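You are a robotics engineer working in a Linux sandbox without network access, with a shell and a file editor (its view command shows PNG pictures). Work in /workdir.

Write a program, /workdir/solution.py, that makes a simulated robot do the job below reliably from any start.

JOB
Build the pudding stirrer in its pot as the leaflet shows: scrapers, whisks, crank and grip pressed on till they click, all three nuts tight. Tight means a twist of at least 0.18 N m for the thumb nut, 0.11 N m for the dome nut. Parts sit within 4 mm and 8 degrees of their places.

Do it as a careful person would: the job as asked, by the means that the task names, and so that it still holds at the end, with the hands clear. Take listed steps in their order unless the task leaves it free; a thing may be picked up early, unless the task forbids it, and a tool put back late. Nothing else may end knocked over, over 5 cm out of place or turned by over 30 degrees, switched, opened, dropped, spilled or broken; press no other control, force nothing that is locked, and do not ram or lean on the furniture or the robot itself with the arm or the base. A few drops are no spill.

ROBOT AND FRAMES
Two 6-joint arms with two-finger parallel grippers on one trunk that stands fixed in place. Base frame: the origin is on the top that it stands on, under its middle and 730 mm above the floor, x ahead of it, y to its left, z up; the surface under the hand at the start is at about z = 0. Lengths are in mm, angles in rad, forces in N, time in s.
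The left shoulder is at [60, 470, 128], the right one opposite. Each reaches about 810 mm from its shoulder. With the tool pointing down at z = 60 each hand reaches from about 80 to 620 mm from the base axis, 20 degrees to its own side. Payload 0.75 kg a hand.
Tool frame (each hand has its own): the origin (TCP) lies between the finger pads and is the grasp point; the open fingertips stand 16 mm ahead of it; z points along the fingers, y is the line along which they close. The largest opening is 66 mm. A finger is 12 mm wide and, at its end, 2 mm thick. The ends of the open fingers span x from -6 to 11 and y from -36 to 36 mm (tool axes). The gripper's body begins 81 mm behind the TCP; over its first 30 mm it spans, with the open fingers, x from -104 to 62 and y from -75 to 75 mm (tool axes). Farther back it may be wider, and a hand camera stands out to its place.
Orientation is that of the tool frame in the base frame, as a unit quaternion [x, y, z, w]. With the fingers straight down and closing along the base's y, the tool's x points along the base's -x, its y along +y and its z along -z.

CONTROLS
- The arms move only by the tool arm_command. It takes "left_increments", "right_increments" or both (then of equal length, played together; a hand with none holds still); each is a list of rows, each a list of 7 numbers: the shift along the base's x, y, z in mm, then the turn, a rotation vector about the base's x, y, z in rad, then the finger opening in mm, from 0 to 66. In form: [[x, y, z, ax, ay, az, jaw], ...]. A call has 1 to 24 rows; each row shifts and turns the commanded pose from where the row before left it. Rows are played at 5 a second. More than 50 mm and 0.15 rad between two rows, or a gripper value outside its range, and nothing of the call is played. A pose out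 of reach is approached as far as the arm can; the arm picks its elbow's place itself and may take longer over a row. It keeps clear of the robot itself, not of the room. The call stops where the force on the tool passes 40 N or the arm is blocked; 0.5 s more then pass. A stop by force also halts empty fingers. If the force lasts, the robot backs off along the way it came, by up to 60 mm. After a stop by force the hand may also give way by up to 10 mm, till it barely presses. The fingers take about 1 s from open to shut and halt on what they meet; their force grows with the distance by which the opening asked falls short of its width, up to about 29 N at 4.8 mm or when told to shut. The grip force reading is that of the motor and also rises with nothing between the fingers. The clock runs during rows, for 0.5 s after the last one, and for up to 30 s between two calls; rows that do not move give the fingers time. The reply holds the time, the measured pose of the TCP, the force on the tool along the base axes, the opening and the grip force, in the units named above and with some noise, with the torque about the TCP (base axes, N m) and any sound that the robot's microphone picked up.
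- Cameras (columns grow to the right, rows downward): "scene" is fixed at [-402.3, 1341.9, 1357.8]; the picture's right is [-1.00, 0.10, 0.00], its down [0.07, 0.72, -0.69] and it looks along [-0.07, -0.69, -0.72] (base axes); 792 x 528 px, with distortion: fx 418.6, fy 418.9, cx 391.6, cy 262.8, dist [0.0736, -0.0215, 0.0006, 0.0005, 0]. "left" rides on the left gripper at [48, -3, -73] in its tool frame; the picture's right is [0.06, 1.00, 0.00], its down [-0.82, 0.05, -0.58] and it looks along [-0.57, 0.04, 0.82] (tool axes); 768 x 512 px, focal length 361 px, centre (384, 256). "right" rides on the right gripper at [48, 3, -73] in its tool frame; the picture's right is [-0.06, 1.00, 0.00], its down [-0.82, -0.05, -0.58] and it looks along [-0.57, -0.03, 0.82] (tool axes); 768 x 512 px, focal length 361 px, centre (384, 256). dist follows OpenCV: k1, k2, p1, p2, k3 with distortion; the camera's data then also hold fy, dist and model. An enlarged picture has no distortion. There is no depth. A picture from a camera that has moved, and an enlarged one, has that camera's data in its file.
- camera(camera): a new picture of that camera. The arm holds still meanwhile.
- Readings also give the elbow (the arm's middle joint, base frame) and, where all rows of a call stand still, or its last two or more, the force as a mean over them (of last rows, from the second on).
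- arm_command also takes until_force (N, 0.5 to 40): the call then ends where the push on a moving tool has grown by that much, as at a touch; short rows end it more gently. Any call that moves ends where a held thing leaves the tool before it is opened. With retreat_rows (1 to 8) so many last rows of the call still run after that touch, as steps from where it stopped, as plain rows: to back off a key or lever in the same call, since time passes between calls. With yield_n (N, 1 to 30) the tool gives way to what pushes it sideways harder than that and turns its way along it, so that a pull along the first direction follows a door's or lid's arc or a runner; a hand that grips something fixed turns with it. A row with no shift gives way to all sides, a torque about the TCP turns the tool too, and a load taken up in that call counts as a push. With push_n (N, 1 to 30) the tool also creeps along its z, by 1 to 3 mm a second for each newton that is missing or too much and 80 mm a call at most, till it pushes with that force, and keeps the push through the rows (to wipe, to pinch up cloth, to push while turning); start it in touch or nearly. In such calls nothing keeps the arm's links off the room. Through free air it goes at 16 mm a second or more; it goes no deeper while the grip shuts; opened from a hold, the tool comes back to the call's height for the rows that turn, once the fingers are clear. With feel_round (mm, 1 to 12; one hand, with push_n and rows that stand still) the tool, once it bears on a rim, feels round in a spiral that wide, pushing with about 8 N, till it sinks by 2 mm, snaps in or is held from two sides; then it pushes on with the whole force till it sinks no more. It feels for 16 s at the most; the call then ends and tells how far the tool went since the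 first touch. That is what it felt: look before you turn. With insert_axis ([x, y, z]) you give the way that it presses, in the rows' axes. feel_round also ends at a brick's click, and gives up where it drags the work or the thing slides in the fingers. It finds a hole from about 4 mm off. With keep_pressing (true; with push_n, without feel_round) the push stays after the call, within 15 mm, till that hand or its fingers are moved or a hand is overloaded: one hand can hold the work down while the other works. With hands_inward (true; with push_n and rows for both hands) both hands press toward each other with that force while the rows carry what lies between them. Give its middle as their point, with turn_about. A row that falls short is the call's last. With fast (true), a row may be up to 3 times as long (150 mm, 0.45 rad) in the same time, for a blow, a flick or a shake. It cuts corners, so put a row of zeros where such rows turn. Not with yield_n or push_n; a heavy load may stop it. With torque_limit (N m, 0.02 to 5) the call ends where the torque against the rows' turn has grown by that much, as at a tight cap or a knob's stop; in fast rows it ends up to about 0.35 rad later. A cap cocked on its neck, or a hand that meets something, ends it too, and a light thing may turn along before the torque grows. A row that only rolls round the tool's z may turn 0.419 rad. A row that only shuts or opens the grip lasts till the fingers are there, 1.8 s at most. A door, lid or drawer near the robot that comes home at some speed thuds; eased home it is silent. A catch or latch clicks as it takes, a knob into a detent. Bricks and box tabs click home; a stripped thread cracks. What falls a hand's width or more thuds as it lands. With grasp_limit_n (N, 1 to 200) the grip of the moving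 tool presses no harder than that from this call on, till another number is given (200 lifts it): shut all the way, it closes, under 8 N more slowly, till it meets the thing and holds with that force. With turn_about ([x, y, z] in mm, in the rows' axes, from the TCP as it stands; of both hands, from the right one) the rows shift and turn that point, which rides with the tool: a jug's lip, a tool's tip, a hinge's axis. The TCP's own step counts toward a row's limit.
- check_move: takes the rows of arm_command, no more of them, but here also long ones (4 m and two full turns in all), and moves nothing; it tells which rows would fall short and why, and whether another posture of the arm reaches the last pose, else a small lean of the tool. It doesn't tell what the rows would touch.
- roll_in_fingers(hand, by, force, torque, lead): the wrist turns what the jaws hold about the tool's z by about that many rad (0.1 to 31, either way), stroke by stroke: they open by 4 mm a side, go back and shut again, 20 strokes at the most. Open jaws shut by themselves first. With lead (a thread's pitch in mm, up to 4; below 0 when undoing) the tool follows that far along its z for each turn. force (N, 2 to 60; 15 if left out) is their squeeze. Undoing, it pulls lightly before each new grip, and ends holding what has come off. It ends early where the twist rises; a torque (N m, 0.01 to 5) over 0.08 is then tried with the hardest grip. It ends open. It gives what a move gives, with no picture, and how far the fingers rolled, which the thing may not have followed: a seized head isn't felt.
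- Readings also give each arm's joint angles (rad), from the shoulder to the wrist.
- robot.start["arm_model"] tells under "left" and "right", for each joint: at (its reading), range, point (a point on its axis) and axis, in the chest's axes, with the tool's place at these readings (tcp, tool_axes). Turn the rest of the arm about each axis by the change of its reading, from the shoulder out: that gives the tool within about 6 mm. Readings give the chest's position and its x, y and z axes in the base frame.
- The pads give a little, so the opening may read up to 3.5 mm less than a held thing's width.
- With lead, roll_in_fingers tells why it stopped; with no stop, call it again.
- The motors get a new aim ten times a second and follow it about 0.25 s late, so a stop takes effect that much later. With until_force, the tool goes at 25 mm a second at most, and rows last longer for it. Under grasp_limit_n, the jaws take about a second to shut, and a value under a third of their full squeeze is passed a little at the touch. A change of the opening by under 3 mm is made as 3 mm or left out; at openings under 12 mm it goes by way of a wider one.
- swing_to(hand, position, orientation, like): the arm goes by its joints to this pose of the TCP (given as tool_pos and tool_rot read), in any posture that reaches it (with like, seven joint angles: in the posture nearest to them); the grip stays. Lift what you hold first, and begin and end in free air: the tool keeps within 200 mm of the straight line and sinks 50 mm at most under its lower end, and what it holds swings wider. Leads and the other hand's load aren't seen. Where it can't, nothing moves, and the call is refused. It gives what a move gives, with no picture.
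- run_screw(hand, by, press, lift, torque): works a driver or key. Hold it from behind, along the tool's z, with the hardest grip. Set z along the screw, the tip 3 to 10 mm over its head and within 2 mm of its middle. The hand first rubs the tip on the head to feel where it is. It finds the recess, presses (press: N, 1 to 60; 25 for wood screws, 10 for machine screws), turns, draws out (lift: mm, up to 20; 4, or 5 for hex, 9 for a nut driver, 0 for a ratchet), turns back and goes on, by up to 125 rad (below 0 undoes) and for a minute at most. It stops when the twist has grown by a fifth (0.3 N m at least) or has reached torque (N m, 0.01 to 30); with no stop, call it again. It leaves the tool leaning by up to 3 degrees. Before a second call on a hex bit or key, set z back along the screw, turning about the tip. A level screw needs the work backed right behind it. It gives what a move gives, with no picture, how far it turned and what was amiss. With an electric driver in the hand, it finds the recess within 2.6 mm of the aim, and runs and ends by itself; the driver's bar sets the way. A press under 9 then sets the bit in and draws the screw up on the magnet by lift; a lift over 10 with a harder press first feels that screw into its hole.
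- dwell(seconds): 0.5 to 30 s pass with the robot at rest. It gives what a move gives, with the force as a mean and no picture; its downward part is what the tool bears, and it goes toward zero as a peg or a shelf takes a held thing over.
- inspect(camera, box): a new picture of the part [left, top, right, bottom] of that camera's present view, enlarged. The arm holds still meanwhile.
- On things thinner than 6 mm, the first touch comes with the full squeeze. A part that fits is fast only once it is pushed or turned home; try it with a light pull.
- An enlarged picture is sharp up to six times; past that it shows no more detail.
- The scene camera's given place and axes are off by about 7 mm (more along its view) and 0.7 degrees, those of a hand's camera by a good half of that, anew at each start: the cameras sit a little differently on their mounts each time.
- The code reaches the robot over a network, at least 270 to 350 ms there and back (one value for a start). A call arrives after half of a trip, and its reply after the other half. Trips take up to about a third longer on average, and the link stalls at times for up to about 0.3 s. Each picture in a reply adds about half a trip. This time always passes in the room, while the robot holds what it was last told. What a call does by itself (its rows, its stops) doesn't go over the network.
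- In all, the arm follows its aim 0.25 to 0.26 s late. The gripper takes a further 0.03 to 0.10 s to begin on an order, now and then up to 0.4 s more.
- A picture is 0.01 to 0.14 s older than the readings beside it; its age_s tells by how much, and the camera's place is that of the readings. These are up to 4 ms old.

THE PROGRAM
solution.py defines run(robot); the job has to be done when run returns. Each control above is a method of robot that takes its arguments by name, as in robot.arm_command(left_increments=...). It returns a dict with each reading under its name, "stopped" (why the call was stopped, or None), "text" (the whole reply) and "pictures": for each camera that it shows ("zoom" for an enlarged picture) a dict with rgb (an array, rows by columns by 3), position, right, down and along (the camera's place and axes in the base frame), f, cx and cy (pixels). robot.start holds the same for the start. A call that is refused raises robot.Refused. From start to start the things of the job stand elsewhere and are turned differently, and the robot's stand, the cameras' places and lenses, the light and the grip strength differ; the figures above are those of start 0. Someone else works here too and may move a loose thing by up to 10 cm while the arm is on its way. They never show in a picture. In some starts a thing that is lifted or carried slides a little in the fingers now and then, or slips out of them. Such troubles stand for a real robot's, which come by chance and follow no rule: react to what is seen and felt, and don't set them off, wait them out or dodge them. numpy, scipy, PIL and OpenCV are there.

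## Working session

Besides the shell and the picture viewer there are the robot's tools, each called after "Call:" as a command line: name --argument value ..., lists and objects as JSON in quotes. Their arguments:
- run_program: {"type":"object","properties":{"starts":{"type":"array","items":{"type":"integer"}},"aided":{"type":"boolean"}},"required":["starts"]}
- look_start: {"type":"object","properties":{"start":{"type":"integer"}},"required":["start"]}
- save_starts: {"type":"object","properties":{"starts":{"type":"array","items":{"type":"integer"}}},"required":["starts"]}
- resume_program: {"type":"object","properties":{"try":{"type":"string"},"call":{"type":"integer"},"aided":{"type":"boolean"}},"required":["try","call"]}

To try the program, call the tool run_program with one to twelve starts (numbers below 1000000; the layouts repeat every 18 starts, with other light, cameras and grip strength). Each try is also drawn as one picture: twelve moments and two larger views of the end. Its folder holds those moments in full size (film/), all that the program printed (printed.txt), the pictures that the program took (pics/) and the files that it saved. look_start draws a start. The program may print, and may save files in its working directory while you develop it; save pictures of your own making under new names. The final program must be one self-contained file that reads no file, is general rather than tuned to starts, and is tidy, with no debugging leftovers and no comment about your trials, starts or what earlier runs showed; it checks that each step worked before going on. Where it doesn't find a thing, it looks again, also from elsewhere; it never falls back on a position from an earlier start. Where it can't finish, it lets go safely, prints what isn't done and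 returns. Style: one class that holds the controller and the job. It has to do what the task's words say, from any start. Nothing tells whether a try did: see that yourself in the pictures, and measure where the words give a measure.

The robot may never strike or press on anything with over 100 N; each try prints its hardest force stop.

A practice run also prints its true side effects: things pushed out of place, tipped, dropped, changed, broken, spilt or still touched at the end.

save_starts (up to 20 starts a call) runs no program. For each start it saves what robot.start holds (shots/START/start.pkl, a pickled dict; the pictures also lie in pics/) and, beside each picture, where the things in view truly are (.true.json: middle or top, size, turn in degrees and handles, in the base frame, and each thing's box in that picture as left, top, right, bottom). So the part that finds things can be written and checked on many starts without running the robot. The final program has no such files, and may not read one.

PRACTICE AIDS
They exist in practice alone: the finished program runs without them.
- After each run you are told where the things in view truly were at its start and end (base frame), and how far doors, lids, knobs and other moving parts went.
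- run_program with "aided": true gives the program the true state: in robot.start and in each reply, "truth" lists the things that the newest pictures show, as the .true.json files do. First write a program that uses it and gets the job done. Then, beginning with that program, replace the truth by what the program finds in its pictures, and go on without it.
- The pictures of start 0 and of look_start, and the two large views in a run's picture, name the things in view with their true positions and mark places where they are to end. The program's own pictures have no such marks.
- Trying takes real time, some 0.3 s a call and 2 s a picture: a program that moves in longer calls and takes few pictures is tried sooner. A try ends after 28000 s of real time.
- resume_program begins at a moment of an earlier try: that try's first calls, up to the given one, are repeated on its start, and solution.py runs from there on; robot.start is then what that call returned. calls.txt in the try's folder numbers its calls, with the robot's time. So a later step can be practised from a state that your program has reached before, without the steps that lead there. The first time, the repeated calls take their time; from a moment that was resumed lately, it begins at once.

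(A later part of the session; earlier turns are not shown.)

Call:
resume_program --try "024_start4" --call 472 --aided true

```text
start 4: the program ran to its end; ended at 1195 s after 50 calls; force stops 0; side effects: st lid0 is still touched; picture: runs/025_start4/film.png
truly, at the start (base frame, mm): stirring pot middle [365.0, 15.0, 52.0], turned -90.0 degrees; stirrer paddle middle [435.0, 290.0, 71.0], turned -45.0 degrees; half lid middle [418.0, -277.0, 22.0], turned 1.0 degrees; half lid middle [409.0, -420.0, 22.0], turned -36.0 degrees; wooden bridge middle [363.0, -194.0, 24.0], turned 1.0 degrees; shaft bush middle [283.0, -473.0, 11.0], turned 106.0 degrees; pot scraper middle [257.0, 437.0, 17.0], turned -4.0 degrees; whisk cage middle [290.0, 349.0, 27.0], turned 33.0 degrees; thumb nut middle [330.0, 230.0, 17.0], turned -90.0 degrees; pot scraper middle [210.0, 171.0, 14.0], turned 178.0 degrees; whisk cage middle [314.0, 475.0, 17.0], turned 62.0 degrees; thumb nut middle [151.0, 200.0, 7.0], turned -124.0 degrees; stirrer crank middle [294.0, -292.0, 27.0], turned -89.0 degrees; dome nut middle [173.0, -413.0, 10.0], turned -164.0 degrees; wooden grip middle [115.0, -254.0, 12.0], turned -160.0 degrees; bridge board middle [364.0, -294.0, 9.0], turned -89.0 degrees
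truly, at the end (base frame, mm): stirring pot middle [205.0, 1.0, 52.0], turned -89.0 degrees; stirrer paddle middle [205.0, 2.0, 66.0], turned -90.0 degrees; half lid middle [419.0, -275.0, 67.0], turned 1.0 degrees; half lid middle [409.0, -420.0, 22.0], turned -36.0 degrees; wooden bridge middle [204.0, 0.0, 86.0], turned 91.0 degrees; shaft bush middle [205.0, 1.0, 92.0], turned 158.0 degrees; whisk cage middle [251.0, 1.0, 41.0], turned 2.0 degrees; thumb nut middle [203.0, 105.0, 99.0], turned 79.0 degrees; whisk cage middle [309.0, 484.0, 17.0], turned 125.0 degrees; thumb nut middle [151.0, 200.0, 7.0], turned -124.0 degrees; stirrer crank middle [294.0, -292.0, 27.0], turned -89.0 degrees; dome nut middle [173.0, -413.0, 10.0], turned -164.0 degrees; wooden grip middle [115.0, -254.0, 12.0], turned -160.0 degrees; bridge board middle [364.0, -294.0, 9.0], turned -89.0 degrees; paddle board middle [365.0, 311.0, 5.0], turned -90.0 degrees; stirrer leaflet middle [637.0, 15.0, 133.0], turned -90.0 degrees
```

```bash
cd /workdir && cat $(ls -d runs/* | tail -1)/out.txt | cut -c1-260 | sed 's/stopped in row.*//'
```

```text
[3 p1 1103s] regrip 0 0.73 [200.   106.49  92.53] [0.49 1.95 0.04]
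[5 p1 1107s]    off [-0.26 -0.39  0.39]
[7 p1 1110s] tw 1.9787739842204466 0.040026008481158844 None 0
[8 p1 1111s] tw 1.9571946971829812 0.08537175726908282 None 0
[9 p1 1112s] tw 1.9274108146068072 0.12800336858905415 None 0
[10 p1 1114s] tw 1.9093444586063153 0.20663027502583914 None 0
[11 p1 1115s] tw 1.8800575197902816 0.2347784385881167 None 0
[12 p1 1116s] tw 1.8554959943882179 0.3106666269214865 None 0
[13 p1 1118s] tw 1.8272271576426233 0.3100854592991333 None 0
[14 p1 1119s] tw 1.7993533224077078 0.3003930539565383 None 0
[15 p1 1121s] tw 1.7698943404459673 0.3707904684670087 None 0
[16 p1 1122s] tw 1.7458385494793818 0.37961147083855173 None 0
[17 p1 1124s] tw 1.7157429838616858 0.38674493844174457 None 0
[18 p1 1125s] tw 1.6882039004422889 0.41795074662840426 None 0
[22 p2 1129s]    truth [([203.0, 105.0, 99.0], 79.0, 0), ([151.0, 200.0, 7.0], -124.0, 0), ([205.0, 1.0, 52.0], -89.0, 0)]
[29 p5 1146s] locate pot [2, 3, 4] [201.57   4.69  52.49] [-0. -0.  1.] yaw -88.9 score [0.76]
[36 p8 1166s] locate paddle [5, 6, 7] [201.82   4.54  64.24] [-0.01 -0.    1.  ] yaw -90.4 score [0.52]
[43 p11 1182s] locate lid [8, 9, 10] [ 415.9  -275.7    23.56] [-0.   -0.01  1.  ] yaw 0.6 score [0.56]
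[43 p11 1182s] grasp cost 0.1
[50 p12 1194s] held lid [11] score 0.53 moved [0.13 1.1  0.8 ] turned [-3.12 -2.88 -0.17] w 20.7
[50 p12 1194s] Traceback (most recent call last):
  File "solution.py", line 1308, in run
    part=part_of(b,'lid',k); h,seat,goal=prep(b,part,job); b.hover(h,goal); b.lower(h,goal); done(b,h,part,job,seat)
                                                           ~~~~~~~^^^^^^^^
  File "solution.py", line 1136, in hover
    self.travel(hand, shift(z=sizes.clear) @ seat @ inverse(arm.hold), rest=1)
    ~~~~~~~~~~~^^^^^^^^^^^^^^^^^^^^^^^^^^^^^^^^^^^^^^^^^^^^^^^^^^^^^^^^^^^^^^^
  File "solution.py", line 859, in travel
    raise Trouble(f"the {hand} hand finds no free way to {np.round(goal[:3, 3])}")
<run_path>.Trouble: the right hand finds no free way to [148.   6. 150.]
```

```bash
cd /workdir && ls && wc -l src/* dev/*
```

```text
build.py
dev
pics
runs
shots
showtrue.py
solution.py
src
start0
   163 src/00_geometry.py
   113 src/10_calibration.py
   101 src/20_shapes.py
   137 src/25_parts.py
    91 src/30_fitting.py
   208 src/50_controller.py
   113 src/55_travel.py
   182 src/65_handling.py
    71 src/70_assembly.py
     3 src/90_job.py
    46 dev/base.py
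    96 dev/devlog.py
    29 dev/kin.py
    28 dev/m1.py
    10 dev/m2.py
    28 dev/m3.py
    20 dev/m4.py
    33 dev/m5.pkl
    20 dev/m5.py
    36 dev/m6.py
    56 dev/meas.py
    22 dev/off.py
    12 dev/plot.py
    43 dev/r1.py
    25 dev/r2.py
    12 dev/r3.py
    36 dev/r4.py
    33 dev/r5.py
    84 dev/sfm.py
  1182 dev/sol.py
     4 dev/t1.py
     5 dev/t10.py
    18 dev/t11.py
    12 dev/t12.py
     6 dev/t13.py
     8 dev/t14.py
    21 dev/t15.py
     4 dev/t16.py
    20 dev/t17.py
    25 dev/t18.py
    14 dev/t19.py
    28 dev/t2.py
    12 dev/t20.py
    46 dev/t3.py
     7 dev/t4.py
    28 dev/t5.py
    10 dev/t5x.py
    32 dev/t6.py
    36 dev/t7.py
     8 dev/t8.py
    23 dev/t9.py
    57 dev/tools.py
  3457 total
```

```bash
cd /workdir && cat src/00_geometry.py src/10_calibration.py src/20_shapes.py
```

```text
"""Builds the pudding stirrer in its pot with two soft arms and their hand cameras.

The arms are first calibrated against the printed leaflet. Parts are then found and
measured by fitting their outlines to pictures, stood upright where they lie otherwise,
and fitted in the leaflet's order. Every step is checked before the next one begins.
Lengths are in mm, angles in rad; a pose is a 4 x 4 matrix in the base frame.
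"""
from functools import lru_cache
from itertools import combinations, product
from types import SimpleNamespace

import cv2
import numpy as np
from scipy import ndimage
from scipy.optimize import least_squares
from scipy.spatial.transform import Rotation

# ---------------------------------------------------------------- poses

X, Y, Z = np.eye(3)


def pose(position=(0, 0, 0), rotation=None):
    matrix = np.eye(4)
    matrix[:3, 3] = position
    if rotation is not None:
        matrix[:3, :3] = rotation
    return matrix


def shift(x=0.0, y=0.0, z=0.0):
    return pose((x, y, z))


def turn(vector):
    """The pose that turns about the origin by a rotation vector."""
    return pose(rotation=cv2.Rodrigues(np.asarray(vector, float))[0])


def nudge(step):
    """The pose for three shifts followed by three turns."""
    return pose(step[:3], cv2.Rodrigues(np.asarray(step[3:], float))[0])


def inverse(matrix):
    rotation = matrix[:3, :3].T
    return pose(-rotation @ matrix[:3, 3], rotation)


def apply(matrix, points):
    return np.asarray(points, float) @ matrix[:3, :3].T + matrix[:3, 3]


def rotation_between(first, second):
    """The rotation vector, in base axes, that leads from one pose to the other."""
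    return Rotation.from_matrix(second[:3, :3] @ first[:3, :3].T).as_rotvec()


def norm(vectors):
    return np.linalg.norm(vectors, axis=-1)


def unit(vectors):
    vectors = np.asarray(vectors, float)
    return vectors / np.maximum(norm(vectors), 1e-9)[..., None]


def wrap(angle, period=2 * np.pi):
    return (angle + period / 2) % period - period / 2


def heading(vector):
    return np.arctan2(vector[1], vector[0])


def angle_between(first, second):
    return np.arccos(np.clip(unit(first) @ unit(second), -1, 1))


def level(angle):
    """The level unit vector with this heading."""
    return np.array([np.cos(angle), np.sin(angle), 0.0])


def tool_pose(position, yaw, lean=0.0):
    """A tool that points down, its camera looking toward yaw; lean lifts the fingers that way."""
    return pose(position) @ turn(yaw * Z) @ turn((np.pi - lean) * Y)


# ---------------------------------------------------------------- arms

HANDS = ("left", "right")
OTHER = {"left": "right", "right": "left"}
ELBOW_SET, UPPER_ARM, FOREARM, HAND_LENGTH = 59.55, 300.0, 300.0, 199.8
JOINT_LOW = np.array([-2.9, -1.7, 0.45, -2.8, 0.25, -2.93])
JOINT_HIGH = np.array([2.9, 1.14, 2.75, 2.8, 2.1, 2.93])
FRICTION_BAND = np.array([2.5, 12.0, 6.0, 2.5, 3.0, 2.5]) / 1000
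PITCH_JOINTS = np.array([0, 1, 1, 0, 1, 0])
STROKE = np.array([8, 14, 18, -14, -24, 14]) / 1000
JOINT_STEP = np.array([0.08, 0.07, 0.09, 0.14, 0.14, 0.14])
OPEN = 66.0
PICTURE, FOCAL = np.array([768, 512]), 361.4


def chain(side, joints):
    """The tool's pose from the shoulder, and each joint's point and axis."""
    links = ((0, 0, 0), (0, 0, 0), (ELBOW_SET, 0, UPPER_ARM), (0, 0, FOREARM), (0, 0, 0), (0, 0, 0))
    axes = (-side * Z, Y, Y, -side * Z, Y, -side * Z)
    frame, lines = np.eye(4), []
    for link, axis, angle in zip(links, axes, joints):
        frame = frame @ nudge((*link, *axis * angle))
        lines.append((frame[:3, 3], frame[:3, :3] @ axis))
    return frame @ shift(z=HAND_LENGTH), np.array(lines)


def jacobian(side, joints, point=None):
    """How a point that rides on the tool shifts, and how the tool turns, with each joint."""
    tool, lines = chain(side, joints)
    point = tool[:3, 3] if point is None else apply(tool, point)
    return np.vstack([np.cross(lines[:, 1], point - lines[:, 0]).T, lines[:, 1].T])


def solve_chain(side, tool):
    """The elbow-up joint angles for a tool pose from the shoulder; None beyond reach."""
    wrist = tool[:3, 3] - HAND_LENGTH * tool[:3, 2]
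    reach, upper, bend = norm(wrist), np.hypot(ELBOW_SET, UPPER_ARM), np.arctan2(ELBOW_SET, UPPER_ARM)
    cosine = (reach ** 2 - upper ** 2 - FOREARM ** 2) / (2 * upper * FOREARM)
    if abs(cosine) > 1:
        return None
    elbow = np.arccos(cosine)
    shoulder = (np.arctan2(norm(wrist[:2]), wrist[2]) - bend
                - np.arctan2(FOREARM * np.sin(elbow), upper + FOREARM * cosine))
    waist = heading(wrist)
    rest = (turn(waist * Z) @ turn((shoulder + elbow + bend) * Y))[:3, :3].T @ tool[:3, :3]
    return np.array([-side * waist, shoulder, elbow + bend, -side * heading(rest[:, 2]),
                     np.arccos(np.clip(rest[2, 2], -1, 1)), -side * np.arctan2(rest[2, 1], -rest[2, 0])])


def true_tool(arm, joints):
    """Where the tool really is when the motors read these angles."""
    return arm.base @ chain(arm.side, joints + arm.offset)[0]


def read_tool(arm, joints):
    """Where the robot takes the tool to be when the motors read these angles."""
    return arm.shoulder @ chain(arm.side, joints)[0]


def joints_for(arm, tool):
    """The motor angles that really put the tool at a pose; None outside the joints' ranges."""
    joints = solve_chain(arm.side, inverse(arm.base) @ tool)
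    if joints is None:
        return None
    both = np.array([joints, joints - arm.offset])
    return both[1] if (both > JOINT_LOW).all() and (both < JOINT_HIGH).all() else None


def strain(joints):
    """How awkward a posture is: it grows near full stretch and near the joints' limits."""
    near = np.minimum(joints - JOINT_LOW, JOINT_HIGH - joints)
    return (np.maximum(1 - near / (0.5, 0.3, 0.55, 0.6, 0.15, 0.7), 0) ** 2).sum() * 3 + 0.05 * abs(joints[5])


# ---------------------------------------------------------------- pictures

def lens(view):
    return np.array([[view.f, 0, view.centre[0]], [0, view.f, view.centre[1]], [0, 0, 1]])


def project(view, points):
    """Pixels of base-frame points."""
    local = apply(inverse(view.pose), points)
    return view.f * local[..., :2] / np.maximum(local[..., 2:], 1.0) + view.centre


def rays(view, pixels):
    """Base-frame directions through pixels."""
    flat = (np.asarray(pixels, float) - view.centre) / view.f
    return unit(np.concatenate([flat, np.ones_like(flat[..., :1])], -1) @ view.pose[:3, :3].T)


def onto_level(view, pixels, height):
    """Where the rays through pixels meet a level plane."""
    along, origin = rays(view, pixels), view.pose[:3, 3]
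    return origin + along * ((height - origin[2]) / np.minimum(along[..., 2], -1e-3))[..., None]


def plane_to_pixels(view, plane):
    """The homography from a plane's x and y to a picture."""
    return lens(view) @ (inverse(view.pose) @ plane)[:3, [0, 1, 3]]


# ---------------------------------------------------------------- calibration on the leaflet

def print_features(view, plane=None):
    """Features of a picture, taken from a square-on view of the plane where one is given."""
    grey = cv2.cvtColor(view.rgb, cv2.COLOR_RGB2GRAY)
    to_pixels = np.eye(3)
    if plane is not None:
        to_pixels = plane_to_pixels(view, plane) @ np.array([[0.7, 0, -280], [0, 0.7, -210], [0, 0, 1]])
        grey = cv2.warpPerspective(grey, to_pixels, (800, 600), flags=cv2.INTER_CUBIC | cv2.WARP_INVERSE_MAP)
    grey = cv2.convertScaleAbs(grey, alpha=200 / max(np.percentile(grey, 95), 20))
    keys, descriptors = cv2.SIFT_create(1000, contrastThreshold=0.02,
                                        enable_precise_upscale=True).detectAndCompute(grey, None)
    spots = np.array([key.pt for key in keys]).reshape(-1, 2)
    pixels = np.c_[spots, np.ones(len(spots))] @ to_pixels.T
    return SimpleNamespace(spots=spots, pixels=pixels[:, :2] / pixels[:, 2:], descriptors=descriptors)


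def match_print(first, second, most=60):
    """Pixel pairs that show the same spots of one flat print in two pictures."""
    none = np.zeros((0, 2)), np.zeros((0, 2))
    if min(len(first.spots), len(second.spots)) < 30:
        return none
    matches = cv2.BFMatcher().knnMatch(first.descriptors, second.descriptors, k=2)
    a, b = np.array([(best.queryIdx, best.trainIdx) for best, second_best in matches
                     if best.distance < 0.7 * second_best.distance], int).reshape(-1, 2).T
    moved = norm(first.pixels[a] - second.pixels[b]) > 3
    a, b = a[moved], b[moved]
    agree = cv2.findHomography(first.spots[a], second.spots[b], cv2.RANSAC, 1.2)[1] if len(a) >= 25 else None
    if agree is None or agree.sum() < 25:
        return none
    kept = np.random.default_rng(0).permutation(np.flatnonzero(agree))[:most]
    return first.pixels[a[kept]], second.pixels[b[kept]]


def locate_print(first, second):
    """The plane of the print that two pictures share, its z pointing away from them; or None."""
    a, b = match_print(print_features(first), print_features(second), 400)
    if len(a) < 40:
        return None
    cameras = [lens(view) @ inverse(view.pose)[:3] for view in (first, second)]
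    points = cv2.triangulatePoints(*cameras, a.T, b.T)
    points = (points[:3] / points[3]).T
    middle = np.percentile(points, [5, 95], axis=0).mean(0)
    normal = np.linalg.svd(points - points.mean(0), full_matrices=False)[2][2]
    normal *= np.sign(normal @ (middle - first.pose[:3, 3]))
    across = unit(np.cross(normal, Z))
    return pose(middle, np.c_[across, np.cross(normal, across), normal])


ARM_PRIOR = np.r_[np.radians([2, 1, 1, 4, 2, 2.5]), [3] * 3, np.radians([0.4] * 3), [2] * 3, np.radians([0.15] * 3)]


def adjusted(arm, errors):
    """An arm with errors of its joints, its camera's mount and its base put in."""
    return SimpleNamespace(side=arm.side, offset=errors[:6], mount=arm.given_mount @ nudge(errors[6:12]),
                           base=arm.shoulder @ nudge(errors[12:]))


def fit_arms(arms, views, pairs, plane):
    """The arms' errors that make all pictures agree on the print, and what misfit is left."""
    index = np.concatenate([np.tile([i, j], (len(a), 1)) for (i, j), (a, _) in pairs.items()])
    first, second = (np.concatenate([pair[k] for pair in pairs.values()]) for k in (0, 1))
    first = np.c_[first, np.ones(len(first))]
    scale = np.r_[ARM_PRIOR, ARM_PRIOR, 100, 0.3, 0.3]

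    def misfit(guess):
        errors = guess * scale
        models = {hand: adjusted(arms[hand], part) for hand, part in zip(HANDS, errors[:-3].reshape(2, -1))}
        sheet = plane @ nudge((0, 0, *errors[-3:], 0))
        maps = np.array([lens(view) @ (inverse(true_tool(models[view.hand], view.joints) @ models[view.hand].mount)
                                       @ sheet)[:3, [0, 1, 3]] for view in views])
        on_sheet = np.einsum("nij,nj->ni", np.linalg.inv(maps)[index[:, 0]], first)
        seen = np.einsum("nij,nj->ni", maps[index[:, 1]], on_sheet)
        return seen[:, :2] / seen[:, 2:] - second

    guess, weight = np.zeros(len(scale)), np.full(len(first), 0.1)
    for tolerance in (8.0, 2.0, 0.8, 0.6):
        guess = least_squares(lambda g: np.r_[(misfit(g) * weight[:, None]).ravel(), g], guess,
                              method="lm", x_scale=1.0, xtol=1e-3, ftol=1e-3).x
        left = norm(misfit(guess))
        weight = 0.7 / np.sqrt(1 + (left / tolerance) ** 2)
    return dict(zip(HANDS, (guess * scale)[:-3].reshape(2, -1))), np.median(left)


# ---------------------------------------------------------------- shapes

def circle(radius, height, at=(0, 0), count=None):
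    angles = np.linspace(0, 2 * np.pi, count or int(np.clip(4 * radius, 16, 96)), endpoint=False)
    return np.c_[at[0] + radius * np.cos(angles), at[1] + radius * np.sin(angles), np.full(len(angles), height)]


def oblong(length, width, height, corner=0.0, at=(0, 0)):
    """The outline of a level rectangle, with rounded corners where a radius is given."""
    arc = np.linspace(0, np.pi / 2, 5) if corner else [0.0]
    return np.array([np.array([at[0] + x * (length / 2 - corner), at[1] + y * (width / 2 - corner), height])
                     + corner * level(angle + quarter * np.pi / 2)
                     for quarter, (x, y) in enumerate(((1, 1), (-1, 1), (-1, -1), (1, -1))) for angle in arc])


def solid(*rings, drawn=True):
    """A convex solid from level outlines, lowest first: its planes, and its edges with their two faces."""
    rings = np.array(rings, float)
    following = np.roll(rings, -1, 1)
    sides = unit(np.cross((following - rings)[:-1] + (following - rings)[1:], rings[1:] - rings[:-1]))
    faces = np.concatenate([np.broadcast_to(-Z, sides[:1].shape), sides, np.broadcast_to(Z, sides[:1].shape)])
    edges = np.concatenate([np.stack([rings, following, faces[:-1], faces[1:]], 2),
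                            np.stack([rings[:-1], rings[1:], np.roll(sides, 1, 1), sides], 2)]).reshape(-1, 4, 3)
    normals = np.vstack([-Z, Z, sides.reshape(-1, 3)])
    planes = np.c_[normals, (normals @ rings.reshape(-1, 3).T).max(1)]
    return SimpleNamespace(planes=[planes], edges=edges if drawn else edges[:0], corners=rings.reshape(-1, 3))


def lathe(*profile, at=(0, 0), drawn=True):
    """A round solid from pairs of radius and height."""
    count = len(circle(max(radius for radius, _ in profile), 0))
    return solid(*[circle(radius, height, at, count) for radius, height in profile], drawn=drawn)


def block(length, width, low, high, corner=0.0, at=(0, 0), bevel=0.0, drawn=True):
    """A box; with a bevel, its upper and lower edges are rounded."""
    steps = [(bevel * (1 - np.sin(angle)), bevel * (1 - np.cos(angle))) for angle in np.linspace(0, np.pi / 2, 5)]
    steps = steps if bevel else [(0, 0)]
    levels = [(inset, low + rise) for inset, rise in steps] + [(inset, high - rise) for inset, rise in steps[::-1]]
    return solid(*[oblong(length - 2 * inset, width - 2 * inset, height, corner and max(corner - inset, 0.05), at)
                   for inset, height in levels], drawn=drawn)


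def mark(outline, normal):
    """A closed line on a face, such as the mouth of a hole."""
    outline = np.array(outline, float)
    normals = np.broadcast_to(normal, outline.shape)
    return SimpleNamespace(planes=[], corners=outline,
                           edges=np.stack([outline, np.roll(outline, -1, 0), normals, normals], 1))


def shape(*pieces, spacing=1.5):
    """Solids and marks joined into one body, with points spread along all edges."""
    edges = np.concatenate([piece.edges for piece in pieces])
    lengths = norm(edges[:, 1] - edges[:, 0])
    counts = np.maximum(np.round(lengths / spacing), 1).astype(int)
    owner = np.repeat(np.arange(len(edges)), counts)
    share = (np.arange(len(owner)) - (np.cumsum(counts) - counts)[owner] + 0.5) / counts[owner]
    start, end, normals = edges[owner, 0], edges[owner, 1], edges[owner, 2:]
    bend = (normals[:, 0] * normals[:, 1]).sum(1)
    planes = [planes for piece in pieces for planes in piece.planes]
    corners = np.vstack([piece.corners for piece in pieces])
    middle, points = (corners.min(0) + corners.max(0)) / 2, start + share[:, None] * (end - start)
    hull = points[np.unique(np.round(points / (2 * spacing)), axis=0, return_index=True)[1]]
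    return SimpleNamespace(points=points, tangents=unit(end - start), normals=normals, hull=hull,
                           low=corners.min(0), high=corners.max(0),
                           lengths=(lengths / counts)[owner], sharp=(bend < 0.89) | (bend > 1 - 1e-9),
                           planes=np.vstack(planes), firsts=np.cumsum([0] + [len(each) for each in planes[:-1]]),
                           corners=corners, middle=middle, radius=norm(corners - middle).max(),
                           edges=edges, owner=owner, share=share)


def depth_inside(body, points):
    """How deep points, given in the body's own frame, lie inside it; below 0 they are outside."""
    beyond = points @ body.planes[:, :3].T - body.planes[:, 3]
    return -np.maximum.reduceat(beyond, body.firsts, 1).min(1)


def hidden_by(body, points, eye):
    """Which points the body hides from an eye; all in the body's own frame."""
    normals = body.planes[:, :3].astype(np.float32).T
    beyond = points.astype(np.float32) @ normals - (body.planes[:, 3] - 0.05).astype(np.float32)
    slope = (eye - points).astype(np.float32) @ normals
    crossing = -beyond / np.where(np.abs(slope) < 1e-6, np.float32(1e-6), slope)
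    enters = np.maximum.reduceat(np.where(slope <= -1e-6, crossing, 0), body.firsts, 1)
    leaves = np.minimum.reduceat(np.where(slope > -1e-6, crossing, 1), body.firsts, 1)
    return (np.maximum(enters, 0) < np.minimum(leaves, 1)).any(1)


def clearance(body, place, others, enough=30.0):
    """About how far a placed body keeps from other placed bodies; below 0 they overlap."""
    least = enough
    for other, there in others:
        for first, second, into in ((body, other, inverse(there) @ place), (other, body, inverse(place) @ there)):
            points = apply(into, first.hull)
            points = points[((points > second.low - least - 1) & (points < second.high + least + 1)).all(1)]
            if len(points):
                least = min(least, -depth_inside(second, points).max())
    return least
```

```bash
cd /workdir && cat src/25_parts.py src/30_fitting.py
```

```text
# ---------------------------------------------------------------- the parts, each in its own frame
# The origin lies under the middle of the part's hole or axis, and z is up as it is fitted.

RIM, STUD, TANG, PIN, CRANK_PIN, KNOB = 80.0, 103.5, 60.0, 46.0, 59.0, 49.0
ENDS = (1, -1)


def peg(radius, low, high, at=(0, 0), chamfer=1.0):
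    return lathe((radius, low), (radius, high - chamfer), (radius - chamfer, high), at=at)


def segment(radius, chord, height):
    angles = np.linspace(np.arcsin(chord / radius), np.pi - np.arcsin(chord / radius), 13)
    return np.c_[radius * np.cos(angles), radius * np.sin(angles), np.full(13, height)]


def pot_pieces():
    yield from (mark(circle(radius, height), Z) for radius, height in ((81.5, RIM), (84.6, RIM), (85.5, 78.7)))
    for first, second in zip(circle(1, 0, count=24), np.roll(circle(1, 0, count=24), -1, 0)):
        stave = np.array([82.5 * first, 84.5 * first, 84.5 * second, 82.5 * second])
        yield solid(stave, stave + 79.5 * Z, drawn=False)
    for end in ENDS:
        yield block(40, 39.5, 75.5, RIM, at=(102 * end, 0))
        yield block(13.4, 47, 68.5, 79.8, 3, (128.7 * end, 0), 2.9)
        yield peg(3, RIM, 103, (STUD * end, 0))


def paddle_pieces():
    yield from (block(153.4, 14, 0, 5), block(14, 153.4, 0, 5), peg(4.9, 70.5, 110.3, chamfer=0.6), peg(4, 110, 122.3))
    yield lathe((7.95, 5), (7.95, 66.5), (7.2, 69), (5.5, 70.5))
    for end in ENDS:
        yield block(14, 3.8, 5, 27, at=(TANG * end, 0))
        yield peg(2.95, 5, 23.5, (0, PIN * end))


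WHISK_ENDS = (lathe((8, 0), (8.45, 0.5), (8.45, 20)), peg(7.5, 48, 62, chamfer=2))
BODIES = {
    "pot": shape(*pot_pieces(), spacing=2.5),
    "paddle": shape(*paddle_pieces(), spacing=2),
    "scraper": shape(block(29.8, 13.3, 0, 24, 2), block(29.8, 13.3, 24, 54.9, 2.05, bevel=2), block(34, 1.8, 2.5, 52.5),
                     mark(oblong(15, 4.8, 0), -Z)),
    "whisk": shape(*WHISK_ENDS, mark(circle(3.5, 20), Z), mark(circle(4.3, 0), -Z)),
    "bridge": shape(block(240, 32, 0, 12, 6), mark(circle(11.1, 12), Z),
                    *[mark(circle(4.3, 12, (STUD * end, 0)), Z) for end in ENDS], spacing=2),
    "bush": shape(lathe((8.65, 0), (9.85, 1.2), (9.85, 11)), lathe((16, 11), (16, 20.6), (15.6, 21)),
                  mark(circle(5.55, 21), Z), mark(circle(5.55, 1), -Z)),
    "thumb nut": shape(lathe((13.3, 0), (13.3, 13.9)), mark(circle(3.3, 13.9), Z), mark(circle(3.3, 0), -Z)),
    "lid": shape(solid(segment(86.1, 18.1, 5.5), segment(86.1, 18.1, 7.4)),
                 solid(segment(79.4, 20.6, 0), segment(79.4, 20.6, 5.5)),
                 lathe((8.3, 7.4), (8.3, 12), at=(0, KNOB)), peg(10, 12, 24.8, (0, KNOB), 1.2), spacing=2),
    "crank": shape(lathe((12, 0), (12, 13.3)), mark(circle(5.4, 13.3), Z), block(63, 16, 0, 7.8, 6.5, (36.5, 0), 0.8),
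                   peg(4, 7.8, 33.9, (CRANK_PIN, 0), 1.2)),
    "dome nut": shape(lathe((12.8, 0), (12.8, 13), (11, 17), (7.5, 18.9), (3.5, 19.8), (0.3, 20)),
                      mark(circle(5.3, 0), -Z), mark(circle(4.3, 1), -Z)),
    "grip": shape(lathe((11, 0), (11, 27.2)), lathe((11, 27.2), (13.5, 33.5), (12, 40.8), (5.9, 43.8)),
                  mark(circle(5.3, 0), -Z)),
}


BULKS = dict(BODIES, whisk=shape(*WHISK_ENDS, lathe((8.5, 17), (15, 26), (17.4, 35), (15, 44), (8.5, 52))))

# width: between the pads, held from above. top, side, bottom: the height on the part that the pads' middle takes
# when the fingers come from there. clear: how far over its seat it is carried. entry: how far over its seat it meets
# its peg or rim. symmetry: 0 for a round part.
KINDS = {name: SimpleNamespace(width=width, top=top, side=side, bottom=bottom, clear=clear, entry=entry, symmetry=symmetry)
         for name, width, top, side, bottom, clear, entry, symmetry in (
             ("pot", None, None, None, None, None, None, 2),
             ("paddle", 10, 85, None, None, 90, 77, 2),
             ("scraper", 13, 40, 13, 8, 78, 22, 2),
             ("whisk", 15, 57.5, 9, 8, 78, 18.5, 0),
             ("bridge", 32, 6.5, None, None, 58, 23, 2),
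             ("bush", 32, 16.8, 16, 3.5, 62, 46, 0),
             ("thumb nut", 27, 7.5, 7, 6, 35, 11, 0),
             ("lid", 20, 17, None, None, 45, 6, 1),
             ("crank", 24, 7.5, None, None, 45, 25, 1),
             ("dome nut", 26, 7.5, 7, 4, 35, 12, 0),
             ("grip", 27, 33, 9, 6, 48, 26, 0))}


def holds(kind, way, pitch=0.0):
    """Tool poses on a part, in its frame, with the fingers coming from its top, side or bottom."""
    sizes = KINDS[kind]
    if getattr(sizes, way) is None:
        return []
    pad = (0, KNOB * (kind == "lid"), getattr(sizes, way))
    if kind in ("scraper", "bridge", "crank"):
        yaws = np.array([0, np.pi]) + np.pi / 2 * (way == "side")
    else:
        yaws = np.arange(24) * np.pi / 12
    leans = {"top": [0], "side": [np.pi / 2, -np.pi / 2], "bottom": [np.pi]}[way]
    on_tool = PAD * (0, 0, 1) if way == "top" and kind.endswith("nut") else PAD
    return [tool_pose(pad, yaw, lean + pitch) @ pose(-on_tool) for yaw in yaws for lean in leans]


def turned(kind, seats):
    """Seats, each in all the turns that look alike for this kind of part."""
    count = KINDS[kind].symmetry or 16
    return [seat @ turn(2 * np.pi * k / count * Z) for seat in seats for k in range(count)]


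def squared(kind, place):
    """A round part's pose, turned about its own axis till its x is level."""
    if KINDS[kind].symmetry:
        return place
    axis = place[:3, 2]
    across = unit(np.cross(Y, axis) if abs(axis[2]) > 0.995 else np.cross(Z, axis))
    return pose(place[:3, 3], np.c_[across, np.cross(axis, across), axis])


def span_between(kind, hold):
    """How wide a part is between the pads, given its pose on the tool."""
    points = apply(hold, BULKS[kind].points)
    near = (np.abs(points[:, 0] - PAD[0]) < 9) & (points[:, 2] < PAD[2] + 7) & (points[:, 2] > -15)
    return 2 * np.abs(points[near, 1]).max() if near.any() else 0.0


# ---------------------------------------------------------------- the gripper, in the tool's frame

PAD = np.array([4.5, 0.0, 11.0])
FINGER = ((-72, -20, 20, 7.5, 28), (-50, -28.5, 29.5, 6.9, 28), (-20, -16, 19, 3.8, 21), (0, -7, 13, 1.7, 10.5),
          (16, 0, 10, 0, 2))


@lru_cache(maxsize=None)
def fingers(opening):
    """The two fingers and their rail."""
    pair = [solid(*[oblong(x1 - x0, y1 - y0, z, at=((x0 + x1) / 2, end * (opening + y0 + y1) / 2))
                    for z, x0, x1, y0, y1 in FINGER]) for end in ENDS]
    return shape(*pair, block(42, 152, -102, -72))


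HOUSING = shape(block(70, 152, -103, -90), block(42, 20, -93, -71, at=(41, 0)), block(80, 66, -235, -100, at=(-5, 0)),
                solid(oblong(76, 56, -137, at=(-75, 0)), oblong(76, 56, -112, at=(-75, 0)), oblong(14, 56, -92, at=(-99, 0))),
                spacing=3)
ARM_LINK = shape(block(70, 80, -30, FOREARM), spacing=8)


# ---------------------------------------------------------------- fitting shapes to pictures

def prepared(view):
    """The picture as smoothed log brightness, and the edge strength that stands out from its grain."""
    if not hasattr(view, "tones"):
        view.tones = cv2.GaussianBlur(np.log(view.rgb.astype(np.float32) + 20), (0, 0), 1.0)
        view.grain = max(3.0 * np.median(norm(np.diff(view.tones[::4], axis=1))), 0.02)
    return view.tones


def sample(image, pixels):
    pixels = pixels.astype(np.float32)
    return cv2.remap(image, pixels[..., 0], pixels[..., 1], cv2.INTER_LINEAR, borderMode=cv2.BORDER_REPLICATE)


def seen_edges(body, place, view, others=(), most=350):
    """The edge points of a placed body that a picture shows, with their pixels and normals there."""
    eye = view.pose[:3, 3]
    own_eye = apply(inverse(place), eye)
    facing = np.einsum("nkj,nj->nk", body.normals, own_eye - body.points) > 0
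    chosen = np.flatnonzero((facing[:, 0] != facing[:, 1]) | (facing[:, 0] & body.sharp))
    pixels = project(view, apply(place, body.points[chosen]))
    chosen = chosen[((pixels > 3) & (pixels < np.array(view.rgb.shape[1::-1]) - 4)).all(1)]
    chosen = chosen[::len(chosen) // most + 1]
    for other, there in ((body, place), *others, *view.fingers):
        back = inverse(there)
        chosen = chosen[~hidden_by(other, apply(back @ place, body.points[chosen]), apply(back, eye))]
    points = apply(place, body.points[chosen])
    pixels = project(view, points)
    along = project(view, points + 0.1 * body.tangents[chosen] @ place[:3, :3].T) - pixels
    scale = view.f / np.maximum(apply(inverse(view.pose), points)[:, 2], 1.0)
    return SimpleNamespace(points=points, pixels=pixels, normals=unit(along)[:, ::-1] * (1, -1), scale=scale,
                           weights=body.lengths[chosen] * norm(along) / (0.1 * scale), chosen=chosen)


def edge_candidates(view, edges, span):
    """Offsets and strengths of the picture's edges across each edge point."""
    steps = np.arange(-span, span + 1.0)
    across = edges.pixels[:, None] + steps[:, None] * edges.normals[:, None]
    aside = edges.normals[:, None, ::-1] * (2.0, -2.0)
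    profile = sum(sample(prepared(view), across + side * aside) for side in (-1, 0, 1)) / 3
    slope = norm(profile[:, 2:] - profile[:, :-2]) / 2
    before, here, after = slope[:, :-2], slope[:, 1:-1], slope[:, 2:]
    peak = (here > before) & (here >= after)
    offsets = steps[2:-2] + peak * 0.5 * (after - before) / np.maximum(2 * here - before - after, 1e-9)
    return offsets, peak * here ** 2 / (here ** 2 + view.grain ** 2)


def fit_shape(body, place, views, others=(), reach=3.0, play=(20, 20, 20, 0.5, 0.5, 0.5), axes=None):
    """Refine a pose on the pictures' edges; returns it with the share of edges that agree.

    play is how far the pose is expected to be off, along and about the given axes. Each
    picture may also slide a little, for what the calibration leaves over.
    """
    axes = np.eye(3) if axes is None else axes[:3, :3]
    stiffness = np.r_[1 / np.array(play, float) ** 2, np.full(2 * len(views), 1 / 0.25 ** 2)]
    total, score = np.zeros(len(stiffness)), 0.0
    for width in [reach / 1.8 ** k for k in range(9) if reach / 1.8 ** k > 0.3] + [0.22, 0.18]:
        middle, blocks = apply(place, body.middle), []
        for k, view in enumerate(views):
            edges = seen_edges(body, place, view, others)
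            if len(edges.points) < 5:
                continue
            sight = edges.points - view.pose[:3, 3]
            normal = unit(np.cross(sight, edges.normals[:, ::-1] * (1, -1) @ view.pose[:3, :2].T))
            normal *= np.sign((normal * (edges.normals @ view.pose[:3, :2].T)).sum(1))[:, None]
            per_mm = ((project(view, edges.points + 0.1 * normal) - edges.pixels) * edges.normals).sum(1) / 0.1
            spread = np.maximum(width, 0.9 / per_mm)
            offsets, strengths = edge_candidates(view, edges, int(np.median(per_mm * (2.5 * spread + 0.6))) + 3)
            rows = np.zeros((len(normal), len(total)))
            rows[:, :6] = np.c_[normal @ axes, np.cross(edges.points - middle, normal) @ axes]
            rows[:, 6 + 2 * k:8 + 2 * k] = edges.normals
            blocks.append((rows, offsets / per_mm[:, None], strengths, spread, edges.weights / edges.weights.sum()))
        if not blocks:
            return place, 0.0
        total_before, step = np.r_[total[:6], np.zeros(len(total) - 6)], np.r_[np.zeros(6), total[6:]]
        for _ in range(4):
            system, pull, scores = np.diag(stiffness), -stiffness * total_before, []
            for rows, offsets, strengths, spread, weights in blocks:
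                likely = strengths * np.exp(-0.5 * ((offsets - (rows @ step)[:, None]) / spread[:, None]) ** 2)
                best = likely.argmax(1)[:, None]
                likely, offset = (np.take_along_axis(values, best, 1)[:, 0] for values in (likely, offsets))
                weight = 40 * weights * likely / (likely + 0.25) / spread ** 2
                system, pull = system + rows.T @ (rows * weight[:, None]), pull + rows.T @ (weight * offset)
                scores.append(weights @ likely)
            step, score = np.linalg.solve(system, pull), np.sum(scores) / len(views)
        total = total_before + step
        place = pose(middle + axes @ step[:3]) @ turn(axes @ step[3:6]) @ pose(-middle) @ place
    return place, score
```

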